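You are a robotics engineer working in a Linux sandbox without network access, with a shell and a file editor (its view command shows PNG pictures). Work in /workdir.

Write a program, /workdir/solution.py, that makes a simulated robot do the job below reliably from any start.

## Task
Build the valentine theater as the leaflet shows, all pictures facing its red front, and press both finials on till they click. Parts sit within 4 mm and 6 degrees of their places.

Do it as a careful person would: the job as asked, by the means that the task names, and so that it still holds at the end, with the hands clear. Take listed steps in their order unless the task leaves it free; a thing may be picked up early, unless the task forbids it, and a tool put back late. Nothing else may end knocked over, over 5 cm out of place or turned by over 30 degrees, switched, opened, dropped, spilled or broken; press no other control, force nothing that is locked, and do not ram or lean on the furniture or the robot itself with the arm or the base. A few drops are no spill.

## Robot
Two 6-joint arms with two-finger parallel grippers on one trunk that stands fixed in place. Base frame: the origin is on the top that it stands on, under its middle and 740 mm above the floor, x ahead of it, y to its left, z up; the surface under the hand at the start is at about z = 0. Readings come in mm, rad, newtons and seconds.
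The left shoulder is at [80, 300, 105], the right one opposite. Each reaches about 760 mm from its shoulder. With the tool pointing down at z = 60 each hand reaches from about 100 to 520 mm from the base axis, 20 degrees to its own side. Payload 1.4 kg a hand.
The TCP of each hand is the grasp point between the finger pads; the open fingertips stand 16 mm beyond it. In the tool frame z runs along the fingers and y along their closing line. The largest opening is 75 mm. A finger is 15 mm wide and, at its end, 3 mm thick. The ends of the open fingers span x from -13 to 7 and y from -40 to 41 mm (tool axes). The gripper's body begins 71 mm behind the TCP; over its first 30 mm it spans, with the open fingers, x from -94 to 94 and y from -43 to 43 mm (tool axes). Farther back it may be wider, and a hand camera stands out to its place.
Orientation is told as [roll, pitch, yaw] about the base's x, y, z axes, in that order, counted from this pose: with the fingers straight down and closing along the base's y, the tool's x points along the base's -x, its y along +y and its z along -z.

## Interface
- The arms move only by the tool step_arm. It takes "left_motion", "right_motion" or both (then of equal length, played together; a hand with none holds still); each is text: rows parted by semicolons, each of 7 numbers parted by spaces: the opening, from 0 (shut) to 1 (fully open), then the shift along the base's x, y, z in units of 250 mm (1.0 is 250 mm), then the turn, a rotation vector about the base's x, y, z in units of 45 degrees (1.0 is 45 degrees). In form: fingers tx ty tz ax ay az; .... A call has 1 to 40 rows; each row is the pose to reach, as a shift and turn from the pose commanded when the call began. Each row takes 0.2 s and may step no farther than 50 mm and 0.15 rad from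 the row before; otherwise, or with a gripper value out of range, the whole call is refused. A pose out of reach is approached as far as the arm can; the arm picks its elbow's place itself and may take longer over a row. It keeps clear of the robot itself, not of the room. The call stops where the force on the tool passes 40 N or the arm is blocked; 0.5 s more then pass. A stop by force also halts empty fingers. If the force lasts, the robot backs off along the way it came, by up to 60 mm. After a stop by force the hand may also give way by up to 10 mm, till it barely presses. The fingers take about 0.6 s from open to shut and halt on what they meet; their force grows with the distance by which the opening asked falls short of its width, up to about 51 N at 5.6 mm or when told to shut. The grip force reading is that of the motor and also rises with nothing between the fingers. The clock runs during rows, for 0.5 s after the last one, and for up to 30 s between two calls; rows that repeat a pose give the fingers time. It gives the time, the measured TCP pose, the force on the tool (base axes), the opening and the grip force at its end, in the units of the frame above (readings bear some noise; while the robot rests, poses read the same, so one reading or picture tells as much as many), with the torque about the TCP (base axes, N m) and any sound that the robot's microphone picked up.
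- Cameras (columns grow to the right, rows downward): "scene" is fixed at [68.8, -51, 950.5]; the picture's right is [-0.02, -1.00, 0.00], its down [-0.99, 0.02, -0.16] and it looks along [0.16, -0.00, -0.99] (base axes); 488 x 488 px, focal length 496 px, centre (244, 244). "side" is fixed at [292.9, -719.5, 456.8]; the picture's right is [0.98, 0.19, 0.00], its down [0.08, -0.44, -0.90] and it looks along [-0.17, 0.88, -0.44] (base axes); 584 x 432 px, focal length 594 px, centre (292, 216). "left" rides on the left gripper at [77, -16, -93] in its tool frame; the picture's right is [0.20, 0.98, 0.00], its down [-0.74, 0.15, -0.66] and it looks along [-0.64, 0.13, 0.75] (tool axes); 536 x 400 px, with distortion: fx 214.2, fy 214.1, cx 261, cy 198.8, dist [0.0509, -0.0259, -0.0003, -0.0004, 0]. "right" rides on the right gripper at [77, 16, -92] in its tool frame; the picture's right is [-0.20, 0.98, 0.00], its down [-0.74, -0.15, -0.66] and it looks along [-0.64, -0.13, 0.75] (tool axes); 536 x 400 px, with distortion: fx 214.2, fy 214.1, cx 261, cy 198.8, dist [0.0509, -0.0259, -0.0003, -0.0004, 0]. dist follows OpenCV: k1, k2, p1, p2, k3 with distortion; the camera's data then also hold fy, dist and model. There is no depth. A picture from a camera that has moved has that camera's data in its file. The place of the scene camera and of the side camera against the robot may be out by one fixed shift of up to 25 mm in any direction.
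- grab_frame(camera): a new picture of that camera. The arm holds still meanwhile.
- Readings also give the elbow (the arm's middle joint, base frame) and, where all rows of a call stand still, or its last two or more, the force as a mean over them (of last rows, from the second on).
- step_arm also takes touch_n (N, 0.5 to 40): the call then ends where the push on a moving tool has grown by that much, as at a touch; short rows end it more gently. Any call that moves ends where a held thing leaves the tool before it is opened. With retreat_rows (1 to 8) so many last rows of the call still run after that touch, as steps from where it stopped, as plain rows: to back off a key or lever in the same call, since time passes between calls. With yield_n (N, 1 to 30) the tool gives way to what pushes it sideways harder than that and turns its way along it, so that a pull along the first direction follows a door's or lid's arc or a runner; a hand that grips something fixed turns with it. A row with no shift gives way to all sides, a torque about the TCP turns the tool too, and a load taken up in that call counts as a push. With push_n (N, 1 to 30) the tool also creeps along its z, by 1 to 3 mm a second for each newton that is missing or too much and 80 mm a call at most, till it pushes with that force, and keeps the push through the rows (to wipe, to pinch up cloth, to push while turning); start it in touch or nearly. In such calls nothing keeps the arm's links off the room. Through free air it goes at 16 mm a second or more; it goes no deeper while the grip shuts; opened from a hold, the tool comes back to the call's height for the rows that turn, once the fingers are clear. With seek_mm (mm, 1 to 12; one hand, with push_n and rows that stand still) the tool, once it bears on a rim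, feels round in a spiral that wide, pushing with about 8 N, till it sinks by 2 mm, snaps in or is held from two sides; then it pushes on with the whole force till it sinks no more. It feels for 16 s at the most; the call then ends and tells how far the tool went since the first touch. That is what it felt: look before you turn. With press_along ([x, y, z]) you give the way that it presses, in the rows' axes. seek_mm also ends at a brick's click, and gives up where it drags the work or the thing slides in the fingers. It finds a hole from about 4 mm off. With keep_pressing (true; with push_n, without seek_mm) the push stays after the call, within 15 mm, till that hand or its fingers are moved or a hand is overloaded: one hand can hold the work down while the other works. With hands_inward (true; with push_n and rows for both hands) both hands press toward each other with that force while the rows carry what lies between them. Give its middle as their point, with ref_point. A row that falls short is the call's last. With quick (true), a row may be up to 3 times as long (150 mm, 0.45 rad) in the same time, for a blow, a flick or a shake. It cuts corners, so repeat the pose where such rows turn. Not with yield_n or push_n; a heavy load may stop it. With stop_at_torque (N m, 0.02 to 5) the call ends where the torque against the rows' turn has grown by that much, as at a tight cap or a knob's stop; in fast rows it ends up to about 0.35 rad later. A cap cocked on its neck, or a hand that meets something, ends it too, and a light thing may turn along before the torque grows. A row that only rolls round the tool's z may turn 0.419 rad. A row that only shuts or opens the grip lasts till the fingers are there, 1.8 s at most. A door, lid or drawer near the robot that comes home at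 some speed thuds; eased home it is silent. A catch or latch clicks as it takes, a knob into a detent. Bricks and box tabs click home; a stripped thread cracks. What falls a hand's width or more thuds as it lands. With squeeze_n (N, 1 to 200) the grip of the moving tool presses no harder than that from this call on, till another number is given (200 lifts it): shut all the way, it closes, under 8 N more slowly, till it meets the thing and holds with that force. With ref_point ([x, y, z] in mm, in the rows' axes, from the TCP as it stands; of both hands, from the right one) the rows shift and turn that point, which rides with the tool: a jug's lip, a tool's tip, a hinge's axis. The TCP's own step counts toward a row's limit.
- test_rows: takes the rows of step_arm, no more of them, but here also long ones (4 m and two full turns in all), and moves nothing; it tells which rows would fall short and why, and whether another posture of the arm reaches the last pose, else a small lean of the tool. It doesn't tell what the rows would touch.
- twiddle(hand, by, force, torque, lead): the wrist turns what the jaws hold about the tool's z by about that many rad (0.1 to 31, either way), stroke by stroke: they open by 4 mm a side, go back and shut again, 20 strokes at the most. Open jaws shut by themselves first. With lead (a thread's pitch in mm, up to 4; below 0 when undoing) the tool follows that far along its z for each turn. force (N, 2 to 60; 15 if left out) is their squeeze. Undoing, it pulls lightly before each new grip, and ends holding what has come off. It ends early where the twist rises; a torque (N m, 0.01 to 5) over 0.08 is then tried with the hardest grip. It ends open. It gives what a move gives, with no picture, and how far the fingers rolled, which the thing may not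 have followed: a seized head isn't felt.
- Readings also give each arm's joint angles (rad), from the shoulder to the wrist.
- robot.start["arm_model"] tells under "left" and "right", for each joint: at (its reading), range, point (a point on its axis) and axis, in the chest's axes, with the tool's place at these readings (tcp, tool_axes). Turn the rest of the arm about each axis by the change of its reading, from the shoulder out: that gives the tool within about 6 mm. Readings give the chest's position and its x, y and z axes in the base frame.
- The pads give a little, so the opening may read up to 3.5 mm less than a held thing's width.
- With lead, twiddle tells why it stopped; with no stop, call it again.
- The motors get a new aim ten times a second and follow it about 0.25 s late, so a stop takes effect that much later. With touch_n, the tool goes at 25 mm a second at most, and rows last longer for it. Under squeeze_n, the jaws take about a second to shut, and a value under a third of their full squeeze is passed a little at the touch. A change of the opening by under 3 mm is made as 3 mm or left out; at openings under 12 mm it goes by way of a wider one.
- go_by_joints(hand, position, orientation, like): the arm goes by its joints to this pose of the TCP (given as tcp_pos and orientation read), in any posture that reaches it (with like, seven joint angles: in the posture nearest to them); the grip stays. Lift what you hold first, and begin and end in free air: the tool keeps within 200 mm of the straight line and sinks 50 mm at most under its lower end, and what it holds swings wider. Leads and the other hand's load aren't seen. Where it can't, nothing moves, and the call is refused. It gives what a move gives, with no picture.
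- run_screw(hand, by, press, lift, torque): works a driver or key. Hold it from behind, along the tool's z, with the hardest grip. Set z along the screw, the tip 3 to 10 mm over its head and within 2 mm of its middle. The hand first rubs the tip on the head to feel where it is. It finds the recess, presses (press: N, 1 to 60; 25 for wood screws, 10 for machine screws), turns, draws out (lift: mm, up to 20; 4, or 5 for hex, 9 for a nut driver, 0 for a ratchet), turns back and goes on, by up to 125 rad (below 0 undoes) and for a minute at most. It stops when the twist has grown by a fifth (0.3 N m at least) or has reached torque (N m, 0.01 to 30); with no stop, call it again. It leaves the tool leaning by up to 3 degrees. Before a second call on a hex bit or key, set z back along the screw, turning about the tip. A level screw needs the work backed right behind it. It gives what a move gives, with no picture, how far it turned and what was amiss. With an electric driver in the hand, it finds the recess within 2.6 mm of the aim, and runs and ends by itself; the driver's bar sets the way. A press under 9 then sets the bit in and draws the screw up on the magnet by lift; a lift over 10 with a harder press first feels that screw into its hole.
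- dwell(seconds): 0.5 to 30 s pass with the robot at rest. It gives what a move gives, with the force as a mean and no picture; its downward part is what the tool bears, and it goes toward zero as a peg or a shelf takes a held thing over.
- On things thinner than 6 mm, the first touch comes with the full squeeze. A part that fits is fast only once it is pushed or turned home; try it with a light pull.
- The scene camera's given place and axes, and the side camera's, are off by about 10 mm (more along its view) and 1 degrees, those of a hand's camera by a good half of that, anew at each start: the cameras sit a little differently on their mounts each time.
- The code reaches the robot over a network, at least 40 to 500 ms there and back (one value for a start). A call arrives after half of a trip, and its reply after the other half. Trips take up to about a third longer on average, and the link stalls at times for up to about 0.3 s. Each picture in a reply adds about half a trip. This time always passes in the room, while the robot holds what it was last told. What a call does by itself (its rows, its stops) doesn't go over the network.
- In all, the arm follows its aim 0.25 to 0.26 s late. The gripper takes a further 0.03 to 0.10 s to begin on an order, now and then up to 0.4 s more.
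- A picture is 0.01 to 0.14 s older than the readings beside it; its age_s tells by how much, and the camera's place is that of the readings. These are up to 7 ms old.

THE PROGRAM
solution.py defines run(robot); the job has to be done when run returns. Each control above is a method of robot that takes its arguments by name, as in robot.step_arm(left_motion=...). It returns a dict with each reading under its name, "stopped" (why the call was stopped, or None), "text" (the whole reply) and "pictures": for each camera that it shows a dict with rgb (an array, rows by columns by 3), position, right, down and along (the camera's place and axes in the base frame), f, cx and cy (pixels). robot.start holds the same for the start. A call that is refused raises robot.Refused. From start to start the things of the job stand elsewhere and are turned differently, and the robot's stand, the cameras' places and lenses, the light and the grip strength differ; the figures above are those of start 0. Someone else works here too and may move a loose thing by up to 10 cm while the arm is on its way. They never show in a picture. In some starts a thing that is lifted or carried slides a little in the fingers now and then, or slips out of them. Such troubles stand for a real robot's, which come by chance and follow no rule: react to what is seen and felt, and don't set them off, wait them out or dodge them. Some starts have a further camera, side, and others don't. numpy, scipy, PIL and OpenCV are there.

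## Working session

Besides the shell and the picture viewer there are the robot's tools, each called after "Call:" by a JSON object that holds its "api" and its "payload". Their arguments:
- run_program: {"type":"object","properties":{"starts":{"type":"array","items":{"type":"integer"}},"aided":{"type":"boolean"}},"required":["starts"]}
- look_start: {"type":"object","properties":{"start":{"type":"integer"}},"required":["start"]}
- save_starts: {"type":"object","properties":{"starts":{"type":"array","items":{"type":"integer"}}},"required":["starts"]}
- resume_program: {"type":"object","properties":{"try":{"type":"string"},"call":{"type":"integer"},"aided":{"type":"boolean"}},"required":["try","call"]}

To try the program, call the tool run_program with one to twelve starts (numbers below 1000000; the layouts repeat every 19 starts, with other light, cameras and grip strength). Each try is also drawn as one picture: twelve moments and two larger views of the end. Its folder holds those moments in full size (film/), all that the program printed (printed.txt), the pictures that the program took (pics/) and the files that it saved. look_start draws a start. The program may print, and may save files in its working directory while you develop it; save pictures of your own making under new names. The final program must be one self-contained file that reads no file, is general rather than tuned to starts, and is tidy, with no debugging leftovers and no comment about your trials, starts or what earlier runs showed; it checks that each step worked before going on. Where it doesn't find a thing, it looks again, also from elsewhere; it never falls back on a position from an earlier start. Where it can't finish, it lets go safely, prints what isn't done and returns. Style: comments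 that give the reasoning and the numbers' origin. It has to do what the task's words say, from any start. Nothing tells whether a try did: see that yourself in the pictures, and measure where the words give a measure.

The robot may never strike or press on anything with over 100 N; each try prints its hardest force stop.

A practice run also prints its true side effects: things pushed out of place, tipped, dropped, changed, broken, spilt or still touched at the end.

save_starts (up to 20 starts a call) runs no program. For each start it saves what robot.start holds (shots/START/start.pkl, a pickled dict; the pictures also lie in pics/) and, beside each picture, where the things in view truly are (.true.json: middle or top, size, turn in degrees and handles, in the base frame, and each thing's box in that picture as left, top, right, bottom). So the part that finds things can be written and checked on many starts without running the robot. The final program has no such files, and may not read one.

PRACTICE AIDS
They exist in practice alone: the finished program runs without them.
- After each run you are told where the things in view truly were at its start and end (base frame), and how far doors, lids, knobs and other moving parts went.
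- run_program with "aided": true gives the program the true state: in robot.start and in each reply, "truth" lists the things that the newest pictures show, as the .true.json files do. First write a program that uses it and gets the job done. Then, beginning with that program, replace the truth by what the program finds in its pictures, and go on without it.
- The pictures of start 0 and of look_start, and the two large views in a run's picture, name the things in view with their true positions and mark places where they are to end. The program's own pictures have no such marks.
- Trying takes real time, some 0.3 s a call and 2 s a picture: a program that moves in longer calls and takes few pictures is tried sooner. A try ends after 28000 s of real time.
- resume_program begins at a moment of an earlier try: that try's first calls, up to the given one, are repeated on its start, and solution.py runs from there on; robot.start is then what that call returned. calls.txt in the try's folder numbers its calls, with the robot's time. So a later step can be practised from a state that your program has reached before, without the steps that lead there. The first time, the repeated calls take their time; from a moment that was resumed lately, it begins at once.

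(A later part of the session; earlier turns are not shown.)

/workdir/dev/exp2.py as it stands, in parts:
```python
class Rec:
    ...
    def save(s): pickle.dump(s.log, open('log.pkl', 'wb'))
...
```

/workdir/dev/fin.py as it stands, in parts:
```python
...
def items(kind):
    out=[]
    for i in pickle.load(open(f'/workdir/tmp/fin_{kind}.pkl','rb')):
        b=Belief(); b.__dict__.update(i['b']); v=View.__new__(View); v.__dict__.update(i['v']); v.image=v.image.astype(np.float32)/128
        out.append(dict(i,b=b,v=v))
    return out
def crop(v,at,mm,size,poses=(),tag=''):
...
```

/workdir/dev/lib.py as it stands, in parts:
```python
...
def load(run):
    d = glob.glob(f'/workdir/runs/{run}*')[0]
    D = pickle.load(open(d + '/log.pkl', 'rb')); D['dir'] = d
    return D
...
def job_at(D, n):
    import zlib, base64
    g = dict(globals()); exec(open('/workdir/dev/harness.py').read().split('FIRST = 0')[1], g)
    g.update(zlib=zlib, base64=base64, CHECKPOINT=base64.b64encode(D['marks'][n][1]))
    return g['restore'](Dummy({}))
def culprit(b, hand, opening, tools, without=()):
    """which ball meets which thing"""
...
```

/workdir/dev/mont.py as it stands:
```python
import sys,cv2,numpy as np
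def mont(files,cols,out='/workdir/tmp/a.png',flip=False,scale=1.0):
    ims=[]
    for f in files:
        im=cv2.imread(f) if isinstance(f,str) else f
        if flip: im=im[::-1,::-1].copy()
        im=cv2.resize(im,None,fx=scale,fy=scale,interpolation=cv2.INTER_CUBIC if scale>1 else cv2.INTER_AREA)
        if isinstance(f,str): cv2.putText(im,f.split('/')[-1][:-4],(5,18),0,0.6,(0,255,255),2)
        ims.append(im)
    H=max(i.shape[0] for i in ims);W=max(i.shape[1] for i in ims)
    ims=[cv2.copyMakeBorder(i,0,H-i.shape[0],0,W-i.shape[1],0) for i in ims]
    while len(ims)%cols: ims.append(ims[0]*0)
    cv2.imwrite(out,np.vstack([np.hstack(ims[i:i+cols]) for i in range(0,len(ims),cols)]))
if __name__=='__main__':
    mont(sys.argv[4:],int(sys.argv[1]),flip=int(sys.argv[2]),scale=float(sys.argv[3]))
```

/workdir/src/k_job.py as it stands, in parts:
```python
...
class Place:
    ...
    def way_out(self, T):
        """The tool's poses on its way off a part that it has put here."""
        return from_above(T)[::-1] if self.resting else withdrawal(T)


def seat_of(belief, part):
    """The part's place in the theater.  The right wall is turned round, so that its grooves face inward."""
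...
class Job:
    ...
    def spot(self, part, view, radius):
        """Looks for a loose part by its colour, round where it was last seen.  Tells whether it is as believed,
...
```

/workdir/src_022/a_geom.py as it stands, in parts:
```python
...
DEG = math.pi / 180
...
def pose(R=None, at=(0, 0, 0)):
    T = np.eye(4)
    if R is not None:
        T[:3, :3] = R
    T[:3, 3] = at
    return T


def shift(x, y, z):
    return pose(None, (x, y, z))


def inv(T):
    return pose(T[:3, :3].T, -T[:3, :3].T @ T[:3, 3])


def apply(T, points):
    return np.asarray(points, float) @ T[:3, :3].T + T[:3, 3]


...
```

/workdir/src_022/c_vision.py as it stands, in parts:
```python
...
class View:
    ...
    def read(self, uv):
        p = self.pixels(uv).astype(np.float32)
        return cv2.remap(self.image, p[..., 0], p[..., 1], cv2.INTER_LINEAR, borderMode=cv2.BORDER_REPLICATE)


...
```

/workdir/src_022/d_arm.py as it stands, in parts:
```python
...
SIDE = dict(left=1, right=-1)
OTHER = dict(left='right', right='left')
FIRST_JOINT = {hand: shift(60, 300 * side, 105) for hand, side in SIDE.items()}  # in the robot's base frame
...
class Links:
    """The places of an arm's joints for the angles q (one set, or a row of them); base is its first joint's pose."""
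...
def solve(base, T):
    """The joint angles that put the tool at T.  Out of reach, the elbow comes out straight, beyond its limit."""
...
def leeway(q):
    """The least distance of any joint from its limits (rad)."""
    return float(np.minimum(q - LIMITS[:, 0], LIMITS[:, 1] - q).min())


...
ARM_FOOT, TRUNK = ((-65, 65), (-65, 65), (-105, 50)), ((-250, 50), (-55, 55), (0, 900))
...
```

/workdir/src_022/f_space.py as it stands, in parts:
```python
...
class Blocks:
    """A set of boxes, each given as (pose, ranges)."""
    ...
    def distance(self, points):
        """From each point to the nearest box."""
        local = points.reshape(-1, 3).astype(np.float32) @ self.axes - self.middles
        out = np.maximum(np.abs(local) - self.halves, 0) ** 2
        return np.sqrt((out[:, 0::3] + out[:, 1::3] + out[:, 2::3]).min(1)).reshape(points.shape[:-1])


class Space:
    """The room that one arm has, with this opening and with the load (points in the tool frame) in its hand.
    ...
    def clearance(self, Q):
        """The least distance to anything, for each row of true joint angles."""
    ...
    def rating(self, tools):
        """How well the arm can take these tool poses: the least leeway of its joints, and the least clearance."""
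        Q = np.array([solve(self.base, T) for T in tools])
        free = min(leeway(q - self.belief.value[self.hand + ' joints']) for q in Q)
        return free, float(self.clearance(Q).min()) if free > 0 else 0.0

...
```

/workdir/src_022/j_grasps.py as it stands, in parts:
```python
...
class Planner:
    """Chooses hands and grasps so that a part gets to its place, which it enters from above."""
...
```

```bash
cd /workdir; grep -H "PLAN cat\|PLAN heart" runs/02[13]_start*/said.txt | cut -c1-170; cat dev/t61.py; grep -n "def culprit" -A28 dev/lib.py; cat src/f_space.py
```

```text
runs/021_start100/said.txt:[604] PLAN cat left hd0 t45 at(0, 0, 68) 0 False None 3.34
runs/021_start100/said.txt:[647] PLAN heart right hd90 t55 at(0, 0, 43) 0 False None 3.35
runs/021_start101/said.txt:[642] PLAN cat right hd90 t20 at(0, 0, 64) 0 False (array([ -25., -150.]), 0) (np.float64(3.14), 1)
runs/021_start101/said.txt:[685] PLAN cat right hd0 t40 at(0, 0, 68) 0 False None 3.03
runs/021_start101/said.txt:[762] PLAN heart left hd-90 t55 at(0, 0, 43) 0 False None 2.55
runs/021_start102/said.txt:[654] PLAN heart right hd90 t45 at(0, 0, 43) 0 False None 3.38
runs/021_start103/said.txt:[1055] PLAN cat right hd90 t20 at(0, 0, 64) 0 False (array([ -25., -150.]), 0) (3.31, 1)
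runs/021_start103/said.txt:[1102] PLAN cat right hd0 t45 at(0, 0, 68) 0 False None 3.33
runs/021_start103/said.txt:[1148] PLAN heart left hd-90 t55 at(0, 0, 43) 0 False None 3.35
runs/021_start104/said.txt:[657] PLAN cat left hd0 t45 at(0, 0, 68) 0 False None 3.27
runs/021_start104/said.txt:[702] PLAN heart left hd-90 t45 at(0, 0, 43) 0 False None 3.38
runs/021_start105/said.txt:[603] PLAN cat left hd0 t45 at(0, 0, 68) 0 False None 3.31
runs/021_start105/said.txt:[649] PLAN heart right hd90 t45 at(0, 0, 43) 0 False None 3.38
runs/021_start106/said.txt:[610] PLAN cat left hd0 t45 at(0, 0, 68) 0 False None 3.34
runs/021_start106/said.txt:[655] PLAN heart right hd90 t45 at(0, 0, 43) 0 False None 3.38
runs/021_start107/said.txt:[592] PLAN cat left hd0 t45 at(0, 0, 68) 0 False None 3.34
runs/021_start107/said.txt:[639] PLAN heart left hd-90 t45 at(0, 0, 43) 0 False None 3.38
runs/021_start108/said.txt:[608] PLAN cat right hd0 t40 at(0, 0, 68) 0 False None 2.62
runs/021_start108/said.txt:[655] PLAN heart left hd-90 t45 at(0, 0, 43) 0 False None 3.38
runs/021_start109/said.txt:[678] PLAN cat right hd0 t45 at(0, 0, 68) 0 False None 3.38
runs/021_start109/said.txt:[724] PLAN heart right hd90 t45 at(0, 0, 43) 0 False None 3.38
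runs/021_start110/said.txt:[613] PLAN cat left hd0 t45 at(0, 0, 68) 0 False None 3.28
runs/021_start110/said.txt:[664] PLAN heart left hd-90 t45 at(0, 0, 43) 0 False None 3.38
runs/021_start111/said.txt:[600] PLAN cat right hd0 t35 at(0, 0, 68) 0 False (array([ -25., -150.]), 0) (3.4, 1)
runs/021_start111/said.txt:[642] PLAN cat left hd0 t45 at(0, 0, 68) 0 False None 3.36
runs/021_start111/said.txt:[687] PLAN heart left hd-90 t45 at(0, 0, 43) 0 False None 3.38
runs/023_start112/said.txt:[645] PLAN cat left hd0 t45 at(0, 0, 68) 0 False None 3.34
runs/023_start112/said.txt:[690] PLAN heart right hd90 t45 at(0, 0, 43) 0 False None 3.38
runs/023_start113/said.txt:[600] PLAN cat right hd0 t35 at(0, 0, 68) 0 False (array([ -25., -150.]), 0) (3.34, 1)
runs/023_start113/said.txt:[647] PLAN cat right hd0 t45 at(0, 0, 68) 0 False None 3.33
runs/023_start113/said.txt:[692] PLAN heart left hd-90 t45 at(0, 0, 43) 0 False None 3.38
runs/023_start114/said.txt:[637] PLAN cat right hd90 t20 at(0, 0, 64) 0 False (array([ -25., -150.]), 0) (2.62, 9)
runs/023_start114/said.txt:[691] PLAN cat right hd0 t40 at(0, 0, 68) 0 False None 2.62
runs/023_start114/said.txt:[739] PLAN cat right hd0 t40 at(0, 0, 68) 0 False None 2.62
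runs/023_start114/said.txt:[786] PLAN heart left hd-90 t45 at(0, 0, 43) 0 False None 3.38
runs/023_start115/said.txt:[648] PLAN cat left hd0 t45 at(0, 0, 68) 0 False None 3.35
runs/023_start115/said.txt:[693] PLAN heart left hd-90 t45 at(0, 0, 43) 0 False None 3.38
runs/023_start116/said.txt:[613] PLAN cat left hd0 t45 at(0, 0, 68) 0 False None 3.36
runs/023_start116/said.txt:[664] PLAN heart left hd-90 t25 at(0, 0, 43) 0 False (array([ -25., -240.]), 0) (3.27, 2)
runs/023_start116/said.txt:[712] PLAN heart right hd90 t45 at(0, -15, 46) 0 False None 3.28
runs/023_start117/said.txt:[601] PLAN cat right hd0 t40 at(0, 0, 68) 0 False None 2.6
runs/023_start117/said.txt:[645] PLAN heart left hd-90 t45 at(0, 0, 43) 0 False None 3.38
runs/023_start118/said.txt:[607] PLAN cat left hd0 t45 at(0, 0, 68) 0 False None 3.33
runs/023_start118/said.txt:[652] PLAN heart right hd90 t45 at(0, 0, 43) 0 False None 3.38
runs/023_start119/said.txt:[606] PLAN cat left hd0 t45 at(0, 0, 68) 0 False None 3.36
runs/023_start119/said.txt:[649] PLAN heart right hd90 t55 at(0, 0, 43) 0 False None 3.35
runs/023_start120/said.txt:[656] PLAN cat right hd90 t20 at(0, 0, 64) 0 False (array([  13., -150.]), 0) (3.05, 9)
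runs/023_start120/said.txt:[707] PLAN cat right hd0 t45 at(0, 0, 68) 0 False None 3.03
runs/023_start120/said.txt:[751] PLAN heart left hd-90 t55 at(0, 0, 43) 0 False None 3.35
runs/023_start121/said.txt:[608] PLAN cat left hd0 t45 at(0, 0, 68) 0 False None 3.34
runs/023_start121/said.txt:[658] PLAN heart right hd90 t45 at(0, 0, 43) 0 False None 3.38
runs/023_start122/said.txt:[633] PLAN cat right hd90 t20 at(0, 0, 64) 0 False (array([ -25., -150.]), 0) (3.31, 1)
runs/023_start122/said.txt:[677] PLAN cat right hd0 t45 at(0, 0, 68) 0 False None 3.31
runs/023_start122/said.txt:[720] PLAN heart left hd-90 t55 at(0, 0, 43) 0 False None 3.35
runs/023_start123/said.txt:[651] PLAN cat left hd0 t45 at(0, 0, 68) 0 False None 3.35
runs/023_start123/said.txt:[709] PLAN heart left hd-90 t45 at(0, 0, 43) 0 False None 3.38
exec(open('/workdir/dev/lib.py').read())
def desc(g):
    z=g.T[:3,2]; return 'hd%d t%d z%d'%(round(math.atan2(-g.T[0,1],g.T[1,1])/DEG),round(math.acos(-z[2])/DEG),g.spot[2])
D=load(sys.argv[1]); n=[n for n,(l,_) in D['marks'].items() if l=='cat'][0]
job=job_at(D,n); b=job.belief
for k in b.things(): print(k, b.pose(k)[:3,3], Rotation.from_matrix(b.pose(k)[:3,:3]).as_rotvec()/DEG)
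print(b.value['left base'][:3,3], b.value['right base'][:3,3])
P=Planner(b,'cat',seat_of(b,'cat')); now=b.pose('cat')
for g in P.grasps:
    row=[]
    for h in SIDE:
        T=P.seats[0]@g.T; sp=Space(b,h,g.opening,without=('cat',OTHER[h]))
        row.append((h[0],'seat %.2f %.1f'%sp.rating(P.place.way_out(T)), 'top %.2f'%leeway(solve(sp.base,shift(0,0,P.place.rise)@T)-b.value[h+' joints']),'now %.2f %.1f'%sp.rating(from_above(now@g.T))))
    print(desc(g),row)
46:def culprit(b, hand, opening, tools, without=()):
47-    """which ball meets which thing"""
48-    sp=Space(b,hand,opening,without=without); worst=(1e9,)
49-    for i,U in enumerate(tools):
50-        q=solve(sp.base,U); L=Links(sp.base,q[None]); pts=apply(U,sp.balls[:,:3]); r=sp.balls[:,3]
51-        arm = np.stack([L.knuckle, L.knuckle - 55 * L.last[..., 0], (L.shoulder + L.elbow) / 2]+ [L.elbow + (L.wrist - L.elbow) * share for share in (0, 0.25, 0.5, 0.75, 1)], 1)[0]
52-        pts=np.r_[pts,arm]; r=np.r_[r,[48]*8]
53-        for name in b.things():
54-            if name in without: continue
55-            d=Blocks([(b.pose(name),x) for x in SHAPES[name].boxes]).distance(pts)-r; k=d.argmin()
56-            if d[k]<worst[0]: worst=(round(float(d[k]),1),i,name,sp.balls[k] if k<len(sp.balls) else 'arm%d'%(k-len(sp.balls)))
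57-    return worst

# ---------------------------------------------------------------- keeping clear

REACH = np.array([400, 400, 350, 220, 170, 100])  # about how many mm of the hand a radian of each joint moves


def hand_balls(hand, opening):
    """Balls (x, y, z, radius) that cover a hand, in its tool frame."""
    finger = np.c_[FINGER_CLOUD + (0, opening / 2, 0), np.zeros(len(FINGER_CLOUD))]
    return np.r_[finger, finger * (1, -1, 1, 1), PALM_BALLS, [(80, -16 * SIDE[hand], -110, 27)]]


def hand_boxes(hand, opening):
    """Boxes that cover a hand, in its tool frame."""
    cuts = (15.5, 5, -5, -14, -23, -32, -42, -52, -62)
    back, outer = (np.interp(-np.array(cuts[1:]), -FINGER[:, 0], FINGER[:, k]) for k in (1, 4))
    y = -16 * SIDE[hand]
    fingers = [((x, 7), (-w, w), (z1, z0)) for x, w, z0, z1 in zip(back, outer + opening / 2, cuts, cuts[1:])]
    return fingers + [((-95, 8), (-48, 48), (-92, -59)), ((-95, -10), (-33, 33), (-205, -92)),
                      ((-10, 60), (-25, 25), (-136, -104)), ((56, 104), (y - 24, y + 24), (-134, -86))]


class Blocks:
    """A set of boxes, each given as (pose, ranges)."""

    def __init__(self, boxes):
        ranges = np.array([ranges for _, ranges in boxes], float)
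        self.axes = np.concatenate([T[:3, :3] for T, _ in boxes], 1).astype(np.float32)
        self.middles = (np.array([T[:3, 3] @ T[:3, :3] for T, _ in boxes]) + ranges.mean(2)).ravel().astype(np.float32)
        self.halves = (np.diff(ranges).ravel() / 2).astype(np.float32)

    def distance(self, points):
        """From each point to the nearest box."""
        local = points.reshape(-1, 3).astype(np.float32) @ self.axes - self.middles
        out = np.maximum(np.abs(local) - self.halves, 0) ** 2
        return np.sqrt((out[:, 0::3] + out[:, 1::3] + out[:, 2::3]).min(1)).reshape(points.shape[:-1])


class Space:
    """The room that one arm has, with this opening and with the load (points in the tool frame) in its hand.
    Things named in without are left out, and so is the other arm if it is named there."""

    def __init__(self, belief, hand, opening, load=None, without=(), more=()):
        self.belief, self.hand, self.base = belief, hand, belief.value[hand + ' base']
        self.balls = hand_balls(hand, opening)
        if load is not None:
            self.balls = np.r_[self.balls, np.c_[load, np.zeros(len(load))]]
        other = OTHER[hand]
        boxes = [(belief.pose(name), ranges) for name in belief.things() for ranges in SHAPES[name].boxes
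                 if name not in without and belief.holder.get(name) != hand]
        boxes += [(self.base @ inv(FIRST_JOINT[hand]), TRUNK), (belief.value[other + ' base'], ARM_FOOT), *more]
        if other not in without:
            links = belief.links(other)
            boxes += [(belief.tool(other), ranges) for ranges in hand_boxes(other, belief.opening[other])]
            boxes += [(pose(getattr(links, link), start), LINK_BOXES[link])
                      for link, start in (('upper', links.shoulder), ('fore', links.elbow), ('last', links.wrist))]
        self.blocks = Blocks(boxes)
        self.own = Blocks([(np.eye(4), LINK_BOXES['upper'])]), Blocks([(self.base, ARM_FOOT)])

    def clearance(self, Q):
        """The least distance to anything, for each row of true joint angles."""
        L = Links(self.base, np.atleast_2d(Q))
        hand = L.tcp[:, None] + self.balls[:, :3] @ L.R.transpose(0, 2, 1)
        arm = np.stack([L.knuckle, L.knuckle - 55 * L.last[..., 0], (L.shoulder + L.elbow) / 2]
                       + [L.elbow + (L.wrist - L.elbow) * share for share in (0, 0.25, 0.5, 0.75, 1)], 1)
        near = np.minimum.reduce([self.blocks.distance(hand), self.own[1].distance(hand),
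                                  self.own[0].distance((hand - L.shoulder[:, None]) @ L.upper)])
        # The first joint's axis counts too: with the wrist over it, the robot's own solver swings the arm round.
        ahead = ((L.knuckle - self.base[:3, 3]) * L.swing[..., 0]).sum(1)
        return np.minimum.reduce([(near - self.balls[:, 3]).min(1), self.blocks.distance(arm).min(1) - 48, ahead - 45])

    def rating(self, tools):
        """How well the arm can take these tool poses: the least leeway of its joints, and the least clearance."""
        Q = np.array([solve(self.base, T) for T in tools])
        free = min(leeway(q - self.belief.value[self.hand + ' joints']) for q in Q)
        return free, float(self.clearance(Q).min()) if free > 0 else 0.0

    def route(self, start, goal, margin):
        """Joint angles (as read) to go through from start to goal, or None.  Two trees grow toward each other.
        Near either end, where the hand is among things, it is enough not to come closer than it is there."""
        offset = self.belief.error(self.hand, goal) / 2 + self.belief.error(self.hand, start) / 2
        ends, rng = np.array([start, goal]), self.belief.rng
        least = 0.75 * self.clearance(ends + offset)

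        def free(a, b):
            """How far from a to b the way is clear, as a share."""
            shares = np.linspace(0, 1, 2 + int(norm((b - a) * REACH) / 9))[1:]
            for k in range(0, len(shares), 12):
                Q = a + (b - a) * shares[k:k + 12, None]
                needed = np.minimum(margin, (least + 0.1 * np.linalg.norm((Q[:, None] - ends) * REACH, axis=2)).min(1))
                bad = np.flatnonzero(self.clearance(Q + offset) < needed)
                if len(bad):
                    return max(0, k + bad[0] - 1) / len(shares)
            return 1.0

        def grow(tree, toward):
            nearest = min(tree, key=lambda way: norm((way[-1] - toward) * REACH))
            share = free(nearest[-1], toward)
            if share > 0:
                tree.append(nearest + [nearest[-1] + (toward - nearest[-1]) * share])
            return share

        trees = [[start]], [[goal]]
        way = [start, goal] if free(start, goal) == 1 else None
        for k in range(0 if way else 600):
            first, second = trees[k % 2], trees[1 - k % 2]
            near = first[rng.integers(len(first))][-1]
            if k % 3 == 0:  # upward is where there most often is room
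                twist = np.r_[rng.normal((0, 0, 90), 40), rng.normal(0, 0.15, 3)]
                toward = solve(self.base, nudge(Links(self.base, near).tool(), twist))
            else:
                toward = near + (second[0][0] - near) * rng.uniform(0, 0.6)
                toward += rng.normal(size=6) * rng.uniform(0.05, 0.5)
            toward = np.clip(toward, LIMITS[:, 0] + 0.04, LIMITS[:, 1] - 0.04)
            if grow(first, toward) > 0 and grow(second, first[-1][-1]) == 1:
                way = trees[0][-1] + trees[1][-1][-2::-1]
                break
        if way is None:
            return None
        short = [way.pop(0)]
        while way:
            k = next(k for k in range(len(way) - 1, -1, -1) if k == 0 or free(short[-1], way[k]) == 1)
            short, way = short + [way[k]], way[k + 1:]
        return short
```

```bash
cd /workdir; cat > dev/t70.py <<'EOF'
exec(open('/workdir/dev/lib.py').read())
def desc(g):
    z=g.T[:3,2]; return 'hd%d t%d z%d'%(round(math.atan2(-g.T[0,1],g.T[1,1])/DEG),round(math.acos(-z[2])/DEG),g.spot[2])
for run in sys.argv[1:]:
    D=load(run); n=[n for n,(l,_) in D['marks'].items() if l=='cat'][-1]
    job=job_at(D,n); b=job.belief
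    print(run, b.value['left base'][:3,3], b.value['right base'][:3,3], b.pose('stage')[:3,3])
    P=Planner(b,'cat',seat_of(b,'cat')); now=b.pose('cat')
    for g in P.grasps:
        if g.width<10 or g.spot[2]<60 or abs(g.T[1,1]-1)>0.1: continue
        for h in SIDE:
            T=P.seats[0]@g.T; sp=Space(b,h,g.opening,without=('cat',OTHER[h]))
            free,clear=sp.rating(P.place.way_out(T))
            if free>0: print('  ',desc(g),h,'seat %.2f %.1f'%(free,clear),'top %.2f'%leeway(solve(sp.base,shift(0,0,P.place.rise)@T)-b.value[h+' joints']), culprit(b,h,g.opening,P.place.way_out(T),('cat',)))
EOF
OMP_NUM_THREADS=1 python3 dev/t70.py 023_start114 023_start117 021_start108 021_start102 2>&1 | cut -c1-200; grep -n "TRUNK\|ARM_FOOT" src/*.py
```

```text
023_start114 [-229.12  306.05  103.5 ] [-234.93 -290.3   104.8 ] [-0.08 -0.01 -0.  ]
   hd0 t35 z68 left seat 0.41 0.0 top 0.48 (0.0, 0, 'roof', array([-43.7,  22.4, -32. ,   0. ]))
   hd0 t35 z68 right seat 0.47 0.0 top 0.55 (0.0, 0, 'roof', array([-43.7,  22.4, -32. ,   0. ]))
   hd0 t40 z68 left seat 0.44 0.0 top 0.51 (3.8, 0, 'roof', array([-43.7, -35.4, -32. ,   0. ]))
   hd0 t40 z68 right seat 0.50 1.7 top 0.58 (3.8, 0, 'roof', array([-43.7, -35.4, -32. ,   0. ]))
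   hd0 t45 z68 left seat 0.46 -4.2 top 0.55 (6.9, 0, 'wall_a', array([ -6. , -23.3,  15.5,   0. ]))
   hd0 t45 z68 right seat 0.52 -2.5 top 0.62 (6.9, 0, 'wall_a', array([ -6. , -23.3,  15.5,   0. ]))
   hd0 t50 z68 left seat 0.49 -7.3 top 0.58 (6.7, 0, 'wall_a', array([ -6. , -23.3,  15.5,   0. ]))
   hd0 t50 z68 right seat 0.55 -5.5 top 0.65 (6.7, 0, 'wall_a', array([ -6. , -23.3,  15.5,   0. ]))
   hd0 t55 z68 left seat 0.50 -10.2 top 0.61 (6.5, 0, 'wall_a', array([ -6. , -23.3,  15.5,   0. ]))
   hd0 t55 z68 right seat 0.56 -7.4 top 0.63 (6.5, 0, 'wall_a', array([ -6. , -23.3,  15.5,   0. ]))
   hd0 t60 z68 left seat 0.51 -19.9 top 0.58 (6.5, 0, 'wall_a', array([ -6. , -23.3,  15.5,   0. ]))
   hd0 t60 z68 right seat 0.52 -14.7 top 0.53 (6.5, 0, 'wall_a', array([ -6. , -23.3,  15.5,   0. ]))
   hd0 t65 z68 left seat 0.48 -28.8 top 0.49 (6.5, 0, 'wall_a', array([ -6. , -23.3,  15.5,   0. ]))
   hd0 t65 z68 right seat 0.43 -25.4 top 0.44 (6.5, 0, 'wall_a', array([ -6. , -23.3,  15.5,   0. ]))
   hd0 t70 z68 left seat 0.40 -37.1 top 0.40 (6.6, 0, 'wall_a', array([ -6. , -23.3,  15.5,   0. ]))
   hd0 t70 z68 right seat 0.34 -35.3 top 0.35 (6.6, 0, 'wall_a', array([ -6. , -23.3,  15.5,   0. ]))
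   hd0 t75 z68 left seat 0.31 -46.1 top 0.31 (5.8, 0, 'room', array([  80.,  -16., -110.,   27.]))
   hd0 t75 z68 right seat 0.25 -45.5 top 0.26 (5.8, 0, 'room', array([  80.,   16., -110.,   27.]))
023_start117 [-234.21  260.6   103.59] [-235.15 -340.46  103.85] [ 0.21 -0.34  0.  ]
   hd0 t35 z68 left seat 0.45 0.0 top 0.52 (0.0, 0, 'roof', array([-43.7,  22.4, -32. ,   0. ]))
   hd0 t35 z68 right seat 0.43 0.0 top 0.50 (0.0, 0, 'roof', array([-43.7,  22.4, -32. ,   0. ]))
   hd0 t40 z68 left seat 0.48 0.3 top 0.56 (4.7, 0, 'roof', array([-43.7,  35.4, -32. ,   0. ]))
   hd0 t40 z68 right seat 0.46 1.6 top 0.54 (4.7, 0, 'roof', array([-43.7,  35.4, -32. ,   0. ]))
   hd0 t45 z68 left seat 0.51 -3.9 top 0.60 (7.4, 0, 'wall_a', array([ -6. , -23.3,  15.5,   0. ]))
   hd0 t45 z68 right seat 0.49 -2.6 top 0.57 (7.4, 0, 'wall_a', array([ -6. , -23.3,  15.5,   0. ]))
   hd0 t50 z68 left seat 0.53 -6.9 top 0.63 (7.2, 0, 'wall_a', array([ -6. , -23.3,  15.5,   0. ]))
   hd0 t50 z68 right seat 0.51 -5.7 top 0.60 (7.2, 0, 'wall_a', array([ -6. , -23.3,  15.5,   0. ]))
   hd0 t55 z68 left seat 0.55 -8.8 top 0.61 (7.1, 0, 'wall_a', array([ -6. , -23.3,  15.5,   0. ]))
   hd0 t55 z68 right seat 0.53 -9.1 top 0.61 (7.1, 0, 'wall_a', array([ -6. , -23.3,  15.5,   0. ]))
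   hd0 t60 z68 left seat 0.51 -15.7 top 0.52 (7.0, 0, 'wall_a', array([ -6. , -23.3,  15.5,   0. ]))
   hd0 t60 z68 right seat 0.51 -18.7 top 0.52 (7.0, 0, 'wall_a', array([ -6. , -23.3,  15.5,   0. ]))
   hd0 t65 z68 left seat 0.42 -26.6 top 0.43 (7.1, 0, 'wall_a', array([ -6. , -23.3,  15.5,   0. ]))
   hd0 t65 z68 right seat 0.42 -27.7 top 0.43 (7.1, 0, 'wall_a', array([ -6. , -23.3,  15.5,   0. ]))
   hd0 t70 z68 left seat 0.33 -36.5 top 0.34 (7.2, 0, 'wall_a', array([ -6. , -23.3,  15.5,   0. ]))
   hd0 t70 z68 right seat 0.33 -35.7 top 0.34 (7.2, 0, 'wall_a', array([ -6. , -23.3,  15.5,   0. ]))
   hd0 t75 z68 left seat 0.24 -46.9 top 0.25 (5.6, 0, 'room', array([  80.,  -16., -110.,   27.]))
   hd0 t75 z68 right seat 0.25 -44.3 top 0.25 (5.6, 0, 'room', array([  80.,   16., -110.,   27.]))
021_start108 [-237.3   310.05  103.18] [-249.88 -292.48  105.86] [ 0.03 -0.12  0.01]
   hd0 t35 z68 left seat 0.38 0.0 top 0.45 (0.0, 0, 'roof', array([-43.7,  22.4, -32. ,   0. ]))
   hd0 t35 z68 right seat 0.45 0.0 top 0.52 (0.0, 0, 'roof', array([-43.7,  22.4, -32. ,   0. ]))
   hd0 t40 z68 left seat 0.42 1.5 top 0.49 (4.4, 0, 'roof', array([-43.7, -35.4, -32. ,   0. ]))
   hd0 t40 z68 right seat 0.49 4.4 top 0.57 (4.4, 0, 'roof', array([-43.7, -35.4, -32. ,   0. ]))
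   hd0 t45 z68 left seat 0.45 -2.7 top 0.53 (7.5, 0, 'wall_a', array([ -6. , -23.3,  15.5,   0. ]))
   hd0 t45 z68 right seat 0.52 7.5 top 0.61 (7.5, 0, 'wall_a', array([ -6. , -23.3,  15.5,   0. ]))
   hd0 t50 z68 left seat 0.48 -5.8 top 0.56 (7.3, 0, 'wall_a', array([ -6. , -23.3,  15.5,   0. ]))
   hd0 t50 z68 right seat 0.56 5.9 top 0.66 (7.3, 0, 'wall_a', array([ -6. , -23.3,  15.5,   0. ]))
   hd0 t55 z68 left seat 0.50 -9.0 top 0.59 (7.1, 0, 'wall_a', array([ -6. , -23.3,  15.5,   0. ]))
   hd0 t55 z68 right seat 0.59 3.9 top 0.61 (7.1, 0, 'wall_a', array([ -6. , -23.3,  15.5,   0. ]))
   hd0 t60 z68 left seat 0.49 -18.6 top 0.50 (7.1, 0, 'wall_a', array([ -6. , -23.3,  15.5,   0. ]))
   hd0 t60 z68 right seat 0.50 -3.7 top 0.52 (7.1, 0, 'wall_a', array([ -6. , -23.3,  15.5,   0. ]))
   hd0 t65 z68 left seat 0.40 -27.5 top 0.41 (7.1, 0, 'wall_a', array([ -6. , -23.3,  15.5,   0. ]))
   hd0 t65 z68 right seat 0.41 -14.2 top 0.43 (7.1, 0, 'wall_a', array([ -6. , -23.3,  15.5,   0. ]))
   hd0 t70 z68 left seat 0.31 -35.7 top 0.32 (7.3, 0, 'wall_a', array([ -6. , -23.3,  15.5,   0. ]))
   hd0 t70 z68 right seat 0.32 -23.7 top 0.33 (7.3, 0, 'wall_a', array([ -6. , -23.3,  15.5,   0. ]))
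   hd0 t75 z68 left seat 0.23 -44.2 top 0.23 (5.6, 0, 'room', array([  80.,  -16., -110.,   27.]))
   hd0 t75 z68 right seat 0.22 -32.2 top 0.24 (5.6, 0, 'room', array([  80.,   16., -110.,   27.]))
021_start102 [-301.46  259.47  103.87] [-288.03 -343.36  104.98] [-0.12 -0.29  0.02]
   hd0 t35 z68 left seat 0.51 0.0 top 0.58 (0.0, 0, 'roof', array([-43.7,  22.4, -32. ,   0. ]))
   hd0 t35 z68 right seat 0.49 0.0 top 0.56 (0.0, 0, 'roof', array([-43.7,  22.4, -32. ,   0. ]))
   hd0 t40 z68 left seat 0.58 4.1 top 0.65 (4.1, 0, 'roof', array([-43.7, -35.4, -32. ,   0. ]))
   hd0 t40 z68 right seat 0.55 4.1 top 0.62 (4.1, 0, 'roof', array([-43.7, -35.4, -32. ,   0. ]))
   hd0 t45 z68 left seat 0.64 7.7 top 0.72 (7.7, 0, 'wall_a', array([ -6. , -23.3,  15.5,   0. ]))
   hd0 t45 z68 right seat 0.61 7.7 top 0.69 (7.7, 0, 'wall_a', array([ -6. , -23.3,  15.5,   0. ]))
   hd0 t50 z68 left seat 0.71 7.5 top 0.77 (7.5, 0, 'wall_a', array([ -6. , -23.3,  15.5,   0. ]))
   hd0 t50 z68 right seat 0.67 7.5 top 0.74 (7.5, 0, 'wall_a', array([ -6. , -23.3,  15.5,   0. ]))
   hd0 t55 z68 left seat 0.66 7.4 top 0.68 (7.4, 0, 'wall_a', array([ -6. , -23.3,  15.5,   0. ]))
   hd0 t55 z68 right seat 0.64 7.4 top 0.66 (7.4, 0, 'wall_a', array([ -6. , -23.3,  15.5,   0. ]))
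   hd0 t60 z68 left seat 0.57 7.4 top 0.59 (7.4, 0, 'wall_a', array([ -6. , -23.3,  15.5,   0. ]))
   hd0 t60 z68 right seat 0.55 7.4 top 0.57 (7.4, 0, 'wall_a', array([ -6. , -23.3,  15.5,   0. ]))
   hd0 t65 z68 left seat 0.48 7.4 top 0.51 (7.4, 0, 'wall_a', array([ -6. , -23.3,  15.5,   0. ]))
   hd0 t65 z68 right seat 0.45 7.4 top 0.48 (7.4, 0, 'wall_a', array([ -6. , -23.3,  15.5,   0. ]))
   hd0 t70 z68 left seat 0.39 7.5 top 0.42 (7.5, 0, 'wall_a', array([ -6. , -23.3,  15.5,   0. ]))
   hd0 t70 z68 right seat 0.36 4.0 top 0.39 (7.5, 0, 'wall_a', array([ -6. , -23.3,  15.5,   0. ]))
   hd0 t75 z68 left seat 0.30 5.8 top 0.34 (5.8, 0, 'room', array([  80.,  -16., -110.,   27.]))
   hd0 t75 z68 right seat 0.27 -1.6 top 0.30 (5.8, 0, 'room', array([  80.,   16., -110.,   27.]))
src/d_arm.py:80:ARM_FOOT, TRUNK = ((-65, 65), (-65, 65), (-105, 50)), ((-250, 50), (-55, 55), (0, 900))
src/f_space.py:51:        boxes += [(self.base @ inv(FIRST_JOINT[hand]), TRUNK), (belief.value[other + ' base'], ARM_FOOT), *more]
src/f_space.py:58:        self.own = Blocks([(np.eye(4), LINK_BOXES['upper'])]), Blocks([(self.base, ARM_FOOT)])
```

```bash
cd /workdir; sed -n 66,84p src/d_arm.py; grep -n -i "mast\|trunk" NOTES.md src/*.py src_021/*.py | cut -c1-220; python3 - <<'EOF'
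import json,numpy as np
from PIL import Image
im=Image.open('start0/pics/000_scene.png'); print(im.size)
d=json.load(open('start0/pics/000_scene.json')); print(d)
im.crop((140,290,340,488)).resize((800,792),Image.LANCZOS).save('tmp/a.png')
EOF
```

```text
    bend = math.acos(min(1, max(-1, (out ** 2 + up ** 2 - UPPER_ARM ** 2 - FOREARM ** 2) / (2 * UPPER_ARM * FOREARM))))
    lean = math.atan2(out, up) - math.atan2(FOREARM * math.sin(bend), UPPER_ARM + FOREARM * math.cos(bend))
    return np.array([swing, lean, bend + CROOK, pitch - lean - bend - CROOK,
                     math.asin(min(1, max(-1, -R[1, 2]))), math.atan2(R[1, 0], R[1, 1])])


def leeway(q):
    """The least distance of any joint from its limits (rad)."""
    return float(np.minimum(q - LIMITS[:, 0], LIMITS[:, 1] - q).min())


LINK_BOXES = dict(upper=((-45, 45), (-45, 45), (-60, UPPER_ARM + 45)), fore=((-75, 35), (-42, 42), (-40, FOREARM + 40)),
                  last=((-85, 36), (-36, 36), (-36, WRIST + 36)))
# Boxes round an arm's foot, from its first joint, and round the robot's trunk, in the base frame.
ARM_FOOT, TRUNK = ((-65, 65), (-65, 65), (-105, 50)), ((-250, 50), (-55, 55), (0, 900))
LINK_SOLIDS = {link: [box(*ranges, None)] for link, ranges in LINK_BOXES.items()}
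src/d_arm.py:79:# Boxes round an arm's foot, from its first joint, and round the robot's trunk, in the base frame.
src/d_arm.py:80:ARM_FOOT, TRUNK = ((-65, 65), (-65, 65), (-105, 50)), ((-250, 50), (-55, 55), (0, 900))
src/f_space.py:51:        boxes += [(self.base @ inv(FIRST_JOINT[hand]), TRUNK), (belief.value[other + ' base'], ARM_FOOT), *more]
src_021/e_belief.py:15:        self.mast = None  # the scene camera's stand, as a box to keep clear of
src_021/f_space.py:51:        boxes += [belief.mast, (belief.value[other + ' base'], ((-65, 65), (-65, 65), (-105, 50))), *more]
src_021/h_survey.py:45:    belief.mast = pose(rot(np.cross((0, 0, 1), up)), foot), ((-50, 50), (-50, 50), (0, norm(head - foot)))
(488, 488)
{'position': [68.8, -51.0, 950.5], 'right': [-0.0197, -0.9998, 0.0], 'down': [-0.9876, 0.0195, -0.1556], 'along': [0.1556, -0.0031, -0.9878], 'f': 495.8, 'cx': 244.0, 'cy': 244.0, 'age_s': 0.027}
```

View /workdir/tmp/a.png

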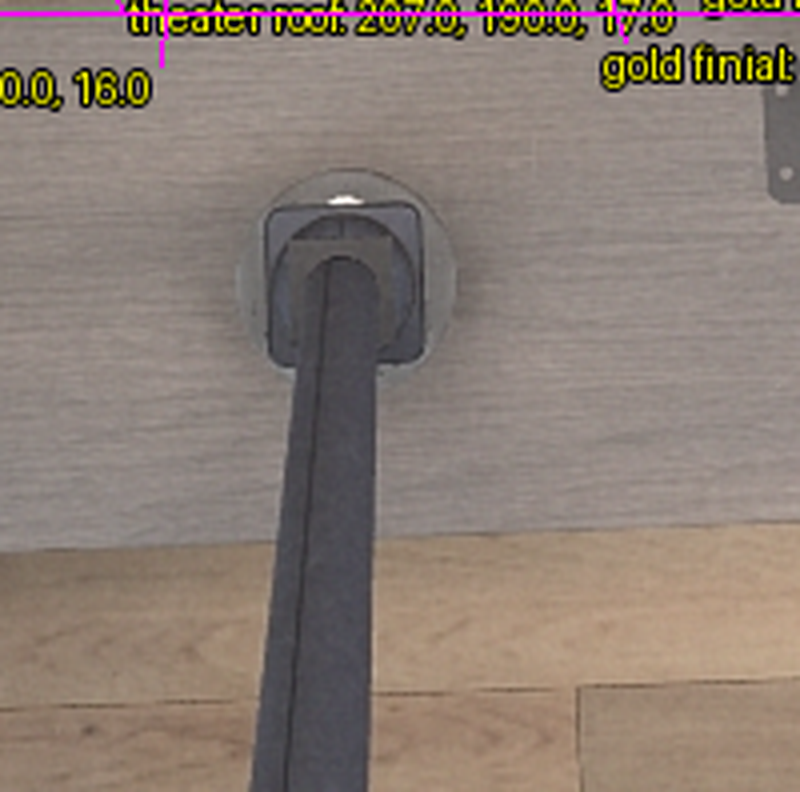

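```bash
cd /workdir; cat > dev/t71.py <<'EOF'
exec(open('/workdir/dev/lib.py').read())
for run in sys.argv[1:]:
    D=load(run); n=[n for n,(l,_) in D['marks'].items() if l=='cat'][-1]
    job=job_at(D,n); b=job.belief
    P=Planner(b,'cat',seat_of(b,'cat')); now=b.pose('cat')
    for g in P.grasps:
        t=round(math.acos(-g.T[2,2])/DEG)
        if g.width<10 or g.spot[2]<60 or abs(g.T[1,1]-1)>0.1 or t not in (40,45,50): continue
        for h in SIDE:
            sp=Space(b,h,g.opening,without=('cat',OTHER[h]))
            base=sp.base@inv(FIRST_JOINT[h]); tr=Blocks([(base,TRUNK)])
            for U in P.place.way_out(P.seats[0]@g.T)[-1:]:
                q=solve(sp.base,U); L=Links(sp.base,q[None]); pts=apply(U,sp.balls[:,:3]); r=sp.balls[:,3]
                arm = np.stack([L.knuckle, L.knuckle - 55 * L.last[..., 0], (L.shoulder + L.elbow) / 2]+ [L.elbow + (L.wrist - L.elbow) * share for share in (0, 0.25, 0.5, 0.75, 1)], 1)[0]
                ahead = ((L.knuckle - sp.base[:3, 3]) * L.swing[..., 0]).sum(1)
                dh=tr.distance(pts)-r; da=tr.distance(arm)-48
                print(run,t,h,'hand-trunk %.1f'%dh.min(),'arm-trunk',da.round(0),'ahead',(ahead-45).round(0),'pt',apply(inv(base),arm[da.argmin()]).round(0),'clear',sp.clearance(q).round(1))
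EOF
OMP_NUM_THREADS=1 python3 dev/t71.py 023_start114 023_start117 021_start108 2>&1 | cut -c1-200; sed -n 1,66p src/d_arm.py
```

```text
023_start114 40 left hand-trunk 0.0 arm-trunk [ 40.  58. 149. 121.  65.  24.  23.  37.] ahead [300.] pt [121.  37. 353.] clear [0.]
023_start114 40 right hand-trunk 1.7 arm-trunk [ 41.  57. 186. 193. 135.  82.  42.  37.] ahead [227.] pt [135. -55. 350.] clear [1.7]
023_start114 45 left hand-trunk -4.2 arm-trunk [ 25.  42. 149. 121.  64.  17.  11.  23.] ahead [297.] pt [109.  37. 347.] clear [-4.2]
023_start114 45 right hand-trunk -2.5 arm-trunk [ 26.  39. 187. 196. 136.  80.  34.  22.] ahead [223.] pt [120. -55. 342.] clear [-2.5]
023_start114 50 left hand-trunk -7.3 arm-trunk [ 11.  27. 149. 121.  62.  10.   0.   9.] ahead [295.] pt [ 98.  36. 340.] clear [-7.3]
023_start114 50 right hand-trunk -5.5 arm-trunk [ 12.  22. 187. 197. 136.  78.  28.   9.] ahead [220.] pt [107. -54. 332.] clear [-5.5]
023_start117 40 left hand-trunk 0.3 arm-trunk [ 40.  54. 171. 165. 107.  56.  26.  36.] ahead [256.] pt [118.  85. 355.] clear [0.3]
023_start117 40 right hand-trunk 1.6 arm-trunk [ 42.  55. 162. 145.  89.  41.  23.  38.] ahead [276.] pt [121. -64. 355.] clear [1.6]
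023_start117 45 left hand-trunk -3.9 arm-trunk [ 25.  37. 172. 166. 107.  53.  16.  22.] ahead [253.] pt [107.  85. 349.] clear [-3.9]
023_start117 45 right hand-trunk -2.6 arm-trunk [ 27.  38. 162. 147.  89.  37.  12.  24.] ahead [272.] pt [109. -64. 349.] clear [-2.6]
023_start117 50 left hand-trunk -6.9 arm-trunk [ 11.  20. 172. 167. 107.  50.   7.   9.] ahead [250.] pt [ 96.  84. 342.] clear [-6.9]
023_start117 50 right hand-trunk -5.7 arm-trunk [ 12.  22. 162. 147.  87.  32.   1.  10.] ahead [270.] pt [ 98. -64. 342.] clear [-5.7]
021_start108 40 left hand-trunk 1.5 arm-trunk [ 42.  61. 147. 117.  62.  23.  24.  39.] ahead [305.] pt [108.  95. 356.] clear [1.5]
021_start108 40 right hand-trunk 13.4 arm-trunk [ 54.  72. 184. 190. 133.  83.  48.  48.] ahead [234.] pt [146. -55. 348.] clear [13.4]
021_start108 45 left hand-trunk -2.7 arm-trunk [ 27.  45. 148. 118.  61.  16.  12.  24.] ahead [302.] pt [110.  34. 348.] clear [-2.7]
021_start108 45 right hand-trunk 9.1 arm-trunk [ 39.  54. 186. 194. 136.  82.  40.  33.] ahead [229.] pt [131. -56. 340.] clear [9.1]
021_start108 50 left hand-trunk -5.8 arm-trunk [ 12.  31. 148. 118.  59.   9.   1.  11.] ahead [299.] pt [ 99.  34. 341.] clear [-5.8]
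021_start108 50 right hand-trunk 5.9 arm-trunk [ 25.  37. 187. 196. 137.  81.  34.  20.] ahead [225.] pt [118. -56. 330.] clear [5.9]
# ---------------------------------------------------------------- an arm's geometry
# From robot.start["arm_model"].  Angles are counted as on the right arm, the fifth from its middle.

UPPER_ARM, FOREARM, CROOK, WRIST, TOOL = 264.0, 252.24, 0.2402, 73.9, np.array([43.9, 0.0, 166.5])
# The elbow is kept from straightening, where the robot's own solver gives up.
LIMITS = np.array([(-2.4, 2.4), (-1.2, 2.05), (0.48, 2.9), (-1.535, 1.535), (-1.535, 1.535), (-2.059, 2.059)])
# How far each joint gives (rad for each N m): in its motor, as found by pressing, and unread beyond its motor,
# as fitted to camera poses.
SERVO, FLEX = np.array([3, 3, 3, 70, 65, 70]) / 1000, np.array([0, 0.7, 1, 4.5, 12.5, 0]) / 1000
SIDE = dict(left=1, right=-1)
OTHER = dict(left='right', right='left')
FIRST_JOINT = {hand: shift(60, 300 * side, 105) for hand, side in SIDE.items()}  # in the robot's base frame


def spin(axis, angles):
    R = np.zeros(np.shape(angles) + (3, 3))
    i, j = (axis + 1) % 3, (axis + 2) % 3
    R[..., axis, axis] = 1
    R[..., i, i] = R[..., j, j] = np.cos(angles)
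    R[..., j, i], R[..., i, j] = np.sin(angles), -np.sin(angles)
    return R


class Links:
    """The places of an arm's joints for the angles q (one set, or a row of them); base is its first joint's pose."""

    def __init__(self, base, q):
        self.swing = base[:3, :3] @ spin(2, q[..., 0])
        self.upper = self.swing @ spin(1, q[..., 1])
        self.fore = self.swing @ spin(1, q[..., 1] + q[..., 2] - CROOK)
        self.last = self.swing @ spin(1, q[..., 1] + q[..., 2] + q[..., 3])
        self.R = self.last @ spin(0, q[..., 4]) @ spin(2, q[..., 5])
        self.shoulder = base[:3, 3] + 20 * self.swing[..., 0]
        self.elbow = self.shoulder + UPPER_ARM * self.upper[..., 2]
        self.wrist = self.elbow + FOREARM * self.fore[..., 2]
        self.knuckle = self.wrist + WRIST * self.last[..., 2]
        self.tcp = self.knuckle + self.R @ TOOL
        self.pivots = (base[:3, 3], self.shoulder, self.elbow, self.wrist, self.knuckle, self.knuckle)
        self.axes = (base[:3, 2], *[self.swing[..., 1]] * 3, self.last[..., 0], self.R[..., 2])

    def tool(self):
        return pose(self.R, self.tcp)

    def jacobian(self):
        return np.r_[np.cross(self.axes, self.tcp - np.array(self.pivots)).T, np.array(self.axes).T]

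    def sag(self):
        """How far each joint gives under the arm's weight, beyond what its motor reads (rad)."""
        kilos = np.array([1.3, 1.2, 0.45, 0.4, 0.7])
        middles = np.array([(self.shoulder + self.elbow) / 2, 0.45 * self.elbow + 0.55 * self.wrist,
                            (self.wrist + self.knuckle) / 2,
                            self.knuckle + 15 * self.R[:, 2], self.knuckle + 75 * self.R[:, 2]])
        levers = [kilos[k:] @ (middles[k:] - self.pivots[k + 1]) for k in range(5)]
        torques = 0.00981 * (np.cross(levers, (0, 0, -1)) * self.axes[1:]).sum(1)
        return np.r_[0, torques] * FLEX


def solve(base, T):
    """The joint angles that put the tool at T.  Out of reach, the elbow comes out straight, beyond its limit."""
    T = inv(base) @ T
    x, y, z = T[:3, 3] - T[:3, :3] @ TOOL
    swing = math.atan2(y, x)
    R = spin(2, -swing) @ T[:3, :3]
    pitch = (math.atan2(R[0, 2], R[2, 2]) + math.pi / 2) % (2 * math.pi) - math.pi / 2
    out, up = math.hypot(x, y) - 20 - WRIST * math.sin(pitch), z - WRIST * math.cos(pitch)
    bend = math.acos(min(1, max(-1, (out ** 2 + up ** 2 - UPPER_ARM ** 2 - FOREARM ** 2) / (2 * UPPER_ARM * FOREARM))))
```

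```bash
cd /workdir; cp solution.py tmp/solution_dev022.py; cat > solution.py <<'EOF'
import numpy as np
def run(robot):
    for hand in ('right','left'):
        p=np.array(robot.start[hand+'_tcp_pos'])
        for y in (-41,0):
            for x in (225,210,200,190,180,170,160,150,140):
                d=(np.array([x,y,95])-p)/250
                r=robot.test_rows(**{hand+'_motion':'0.5 %.4f %.4f %.4f 0 -1 0'%tuple(d)})
                print(hand,x,y,r['text'][:200].replace('\n',' '))
EOF
```

```text
(no output)
```

Call:
{"api": "run_program", "payload": {"starts": [114], "aided": true}}

```text
start 114: the program ran to its end; ended at 15 s after 36 calls; force stops 0; side effects: none; picture: runs/024_start114/film.png
truly, at the start (base frame, mm): grooved side wall middle [367.0, 140.0, 76.0], turned -90.0 degrees; grooved side wall middle [367.0, 220.0, 76.0], turned -90.0 degrees; red scenery card middle [343.0, -205.0, 60.0], turned -90.0 degrees; pink scenery card middle [267.0, -205.0, 60.0], turned -90.0 degrees; green scenery card middle [419.0, -205.0, 60.0], turned -90.0 degrees; yellow scenery card middle [305.0, -205.0, 60.0], turned -90.0 degrees; blue scenery card middle [384.0, -205.0, 60.0], turned -90.0 degrees; theater roof middle [207.0, 190.0, 17.0], turned -90.0 degrees; gold heart crest middle [195.0, -272.0, 35.0], turned -90.0 degrees; cat actor figure middle [195.0, -198.0, 43.0], turned -90.0 degrees; gold finial middle [236.0, -154.0, 16.0], turned 153.0 degrees; gold finial middle [153.0, -138.0, 16.0], turned 109.0 degrees; tea towel middle [293.0, 427.0, 22.0], its own corners [[429.0, 441.0, 1.0], [309.0, 489.0, 1.0], [166.0, 343.0, 1.0], [273.0, 480.0, 30.0]], 20% lying open; theater stage middle [293.0, -10.0,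 16.0], turned -90.0 degrees; theater board middle [295.0, -10.0, 10.0], turned -90.0 degrees; theater leaflet middle [560.0, -10.0, 133.0], turned -90.0 degrees
truly, at the end (base frame, mm): grooved side wall middle [367.0, 140.0, 76.0], turned -90.0 degrees; grooved side wall middle [367.0, 220.0, 76.0], turned -90.0 degrees; red scenery card middle [343.0, -205.0, 60.0], turned -90.0 degrees; pink scenery card middle [267.0, -205.0, 60.0], turned -90.0 degrees; green scenery card middle [419.0, -205.0, 60.0], turned -90.0 degrees; yellow scenery card middle [305.0, -205.0, 60.0], turned -90.0 degrees; blue scenery card middle [384.0, -205.0, 60.0], turned -90.0 degrees; theater roof middle [207.0, 190.0, 17.0], turned -90.0 degrees; gold heart crest middle [195.0, -272.0, 35.0], turned -90.0 degrees; cat actor figure middle [195.0, -198.0, 43.0], turned -90.0 degrees; gold finial middle [236.0, -154.0, 16.0], turned 153.0 degrees; gold finial middle [153.0, -138.0, 16.0], turned 109.0 degrees; tea towel middle [293.0, 427.0, 22.0], its own corners [[429.0, 441.0, 1.0], [309.0, 489.0, 1.0], [166.0, 343.0, 1.0], [273.0, 480.0, 30.0]], 20% lying open; theater stage middle [293.0, -10.0, 16.0], turned -90.0 degrees; theater board middle [295.0, -10.0, 10.0], turned -90.0 degrees; theater leaflet middle [560.0, -10.0, 133.0], turned -90.0 degrees
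would meet the robot's body; short by 14.0 mm and 0.035 rad; no clear posture reaches the last pose from here; it does with the tool turned by [0.122
right 225 0 every row is in reach
right 210 0 every row is in reach
right 200 0 every row is in reach
right 190 0 every row is in reach
right 180 0 every row is in reach
right 170 0 right hand would fall short: row 1 (row 1: the arm would meet the robot's body; short by 6.0 mm and 0.017 rad; no clear posture reaches the last pose from here; it does with the tool turned by [-0.192
right 160 0 right hand would fall short: row 1 (row 1: the arm would meet the robot's body; short by 13.0 mm and 0.035 rad; no clear posture reaches the last pose from here; it does with the tool turned by [-0.19
right 150 0 right hand would fall short: row 1 (row 1: the arm would meet the robot's body; short by 24.0 mm and 0.052 rad; no clear posture reaches the last pose from here; it does with the tool turned by [-0.19
right 140 0 right hand would fall short: row 1 (row 1: the arm would meet the robot's body; short by 34.0 mm and 0.07 rad; no clear posture reaches the last pose from here; it does with the tool turned by [-0.192
left 225 -41 every row is in reach
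left 210 -41 every row is in reach
left 200 -41 every row is in reach
left 190 -41 every row is in reach
left 180 -41 every row is in reach
left 170 -41 every row is in reach
left 160 -41 every row is in reach
left 150 -41 every row is in reach
left 140 -41 every row is in reach
left 225 0 every row is in reach
left 210 0 every row is in reach
left 200 0 every row is in reach
left 190 0 every row is in reach
left 180 0 every row is in reach
left 170 0 left hand would fall short: row 1 (row 1: the arm would meet the robot's body; short by 4.0 mm and 0.017 rad; no clear posture reaches the last pose from here; it does with the tool turned by [-0.122,
left 160 0 left hand would fall short: row 1 (row 1: the arm would meet the robot's body; short by 13.0 mm and 0.035 rad; no clear posture reaches the last pose from here; it does with the tool turned by [-0.122
left 150 0 left hand would fall short: row 1 (row 1: the arm would meet the robot's body; short by 24.0 mm and 0.052 rad; no clear posture reaches the last pose from here; it does with the tool turned by [0.0, 0
left 140 0 left hand would fall short: row 1 (row 1: the arm would meet the robot's body; short by 33.0 mm and 0.07 rad; no clear posture reaches the last pose from here; it does with the tool turned by [0.122,
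```

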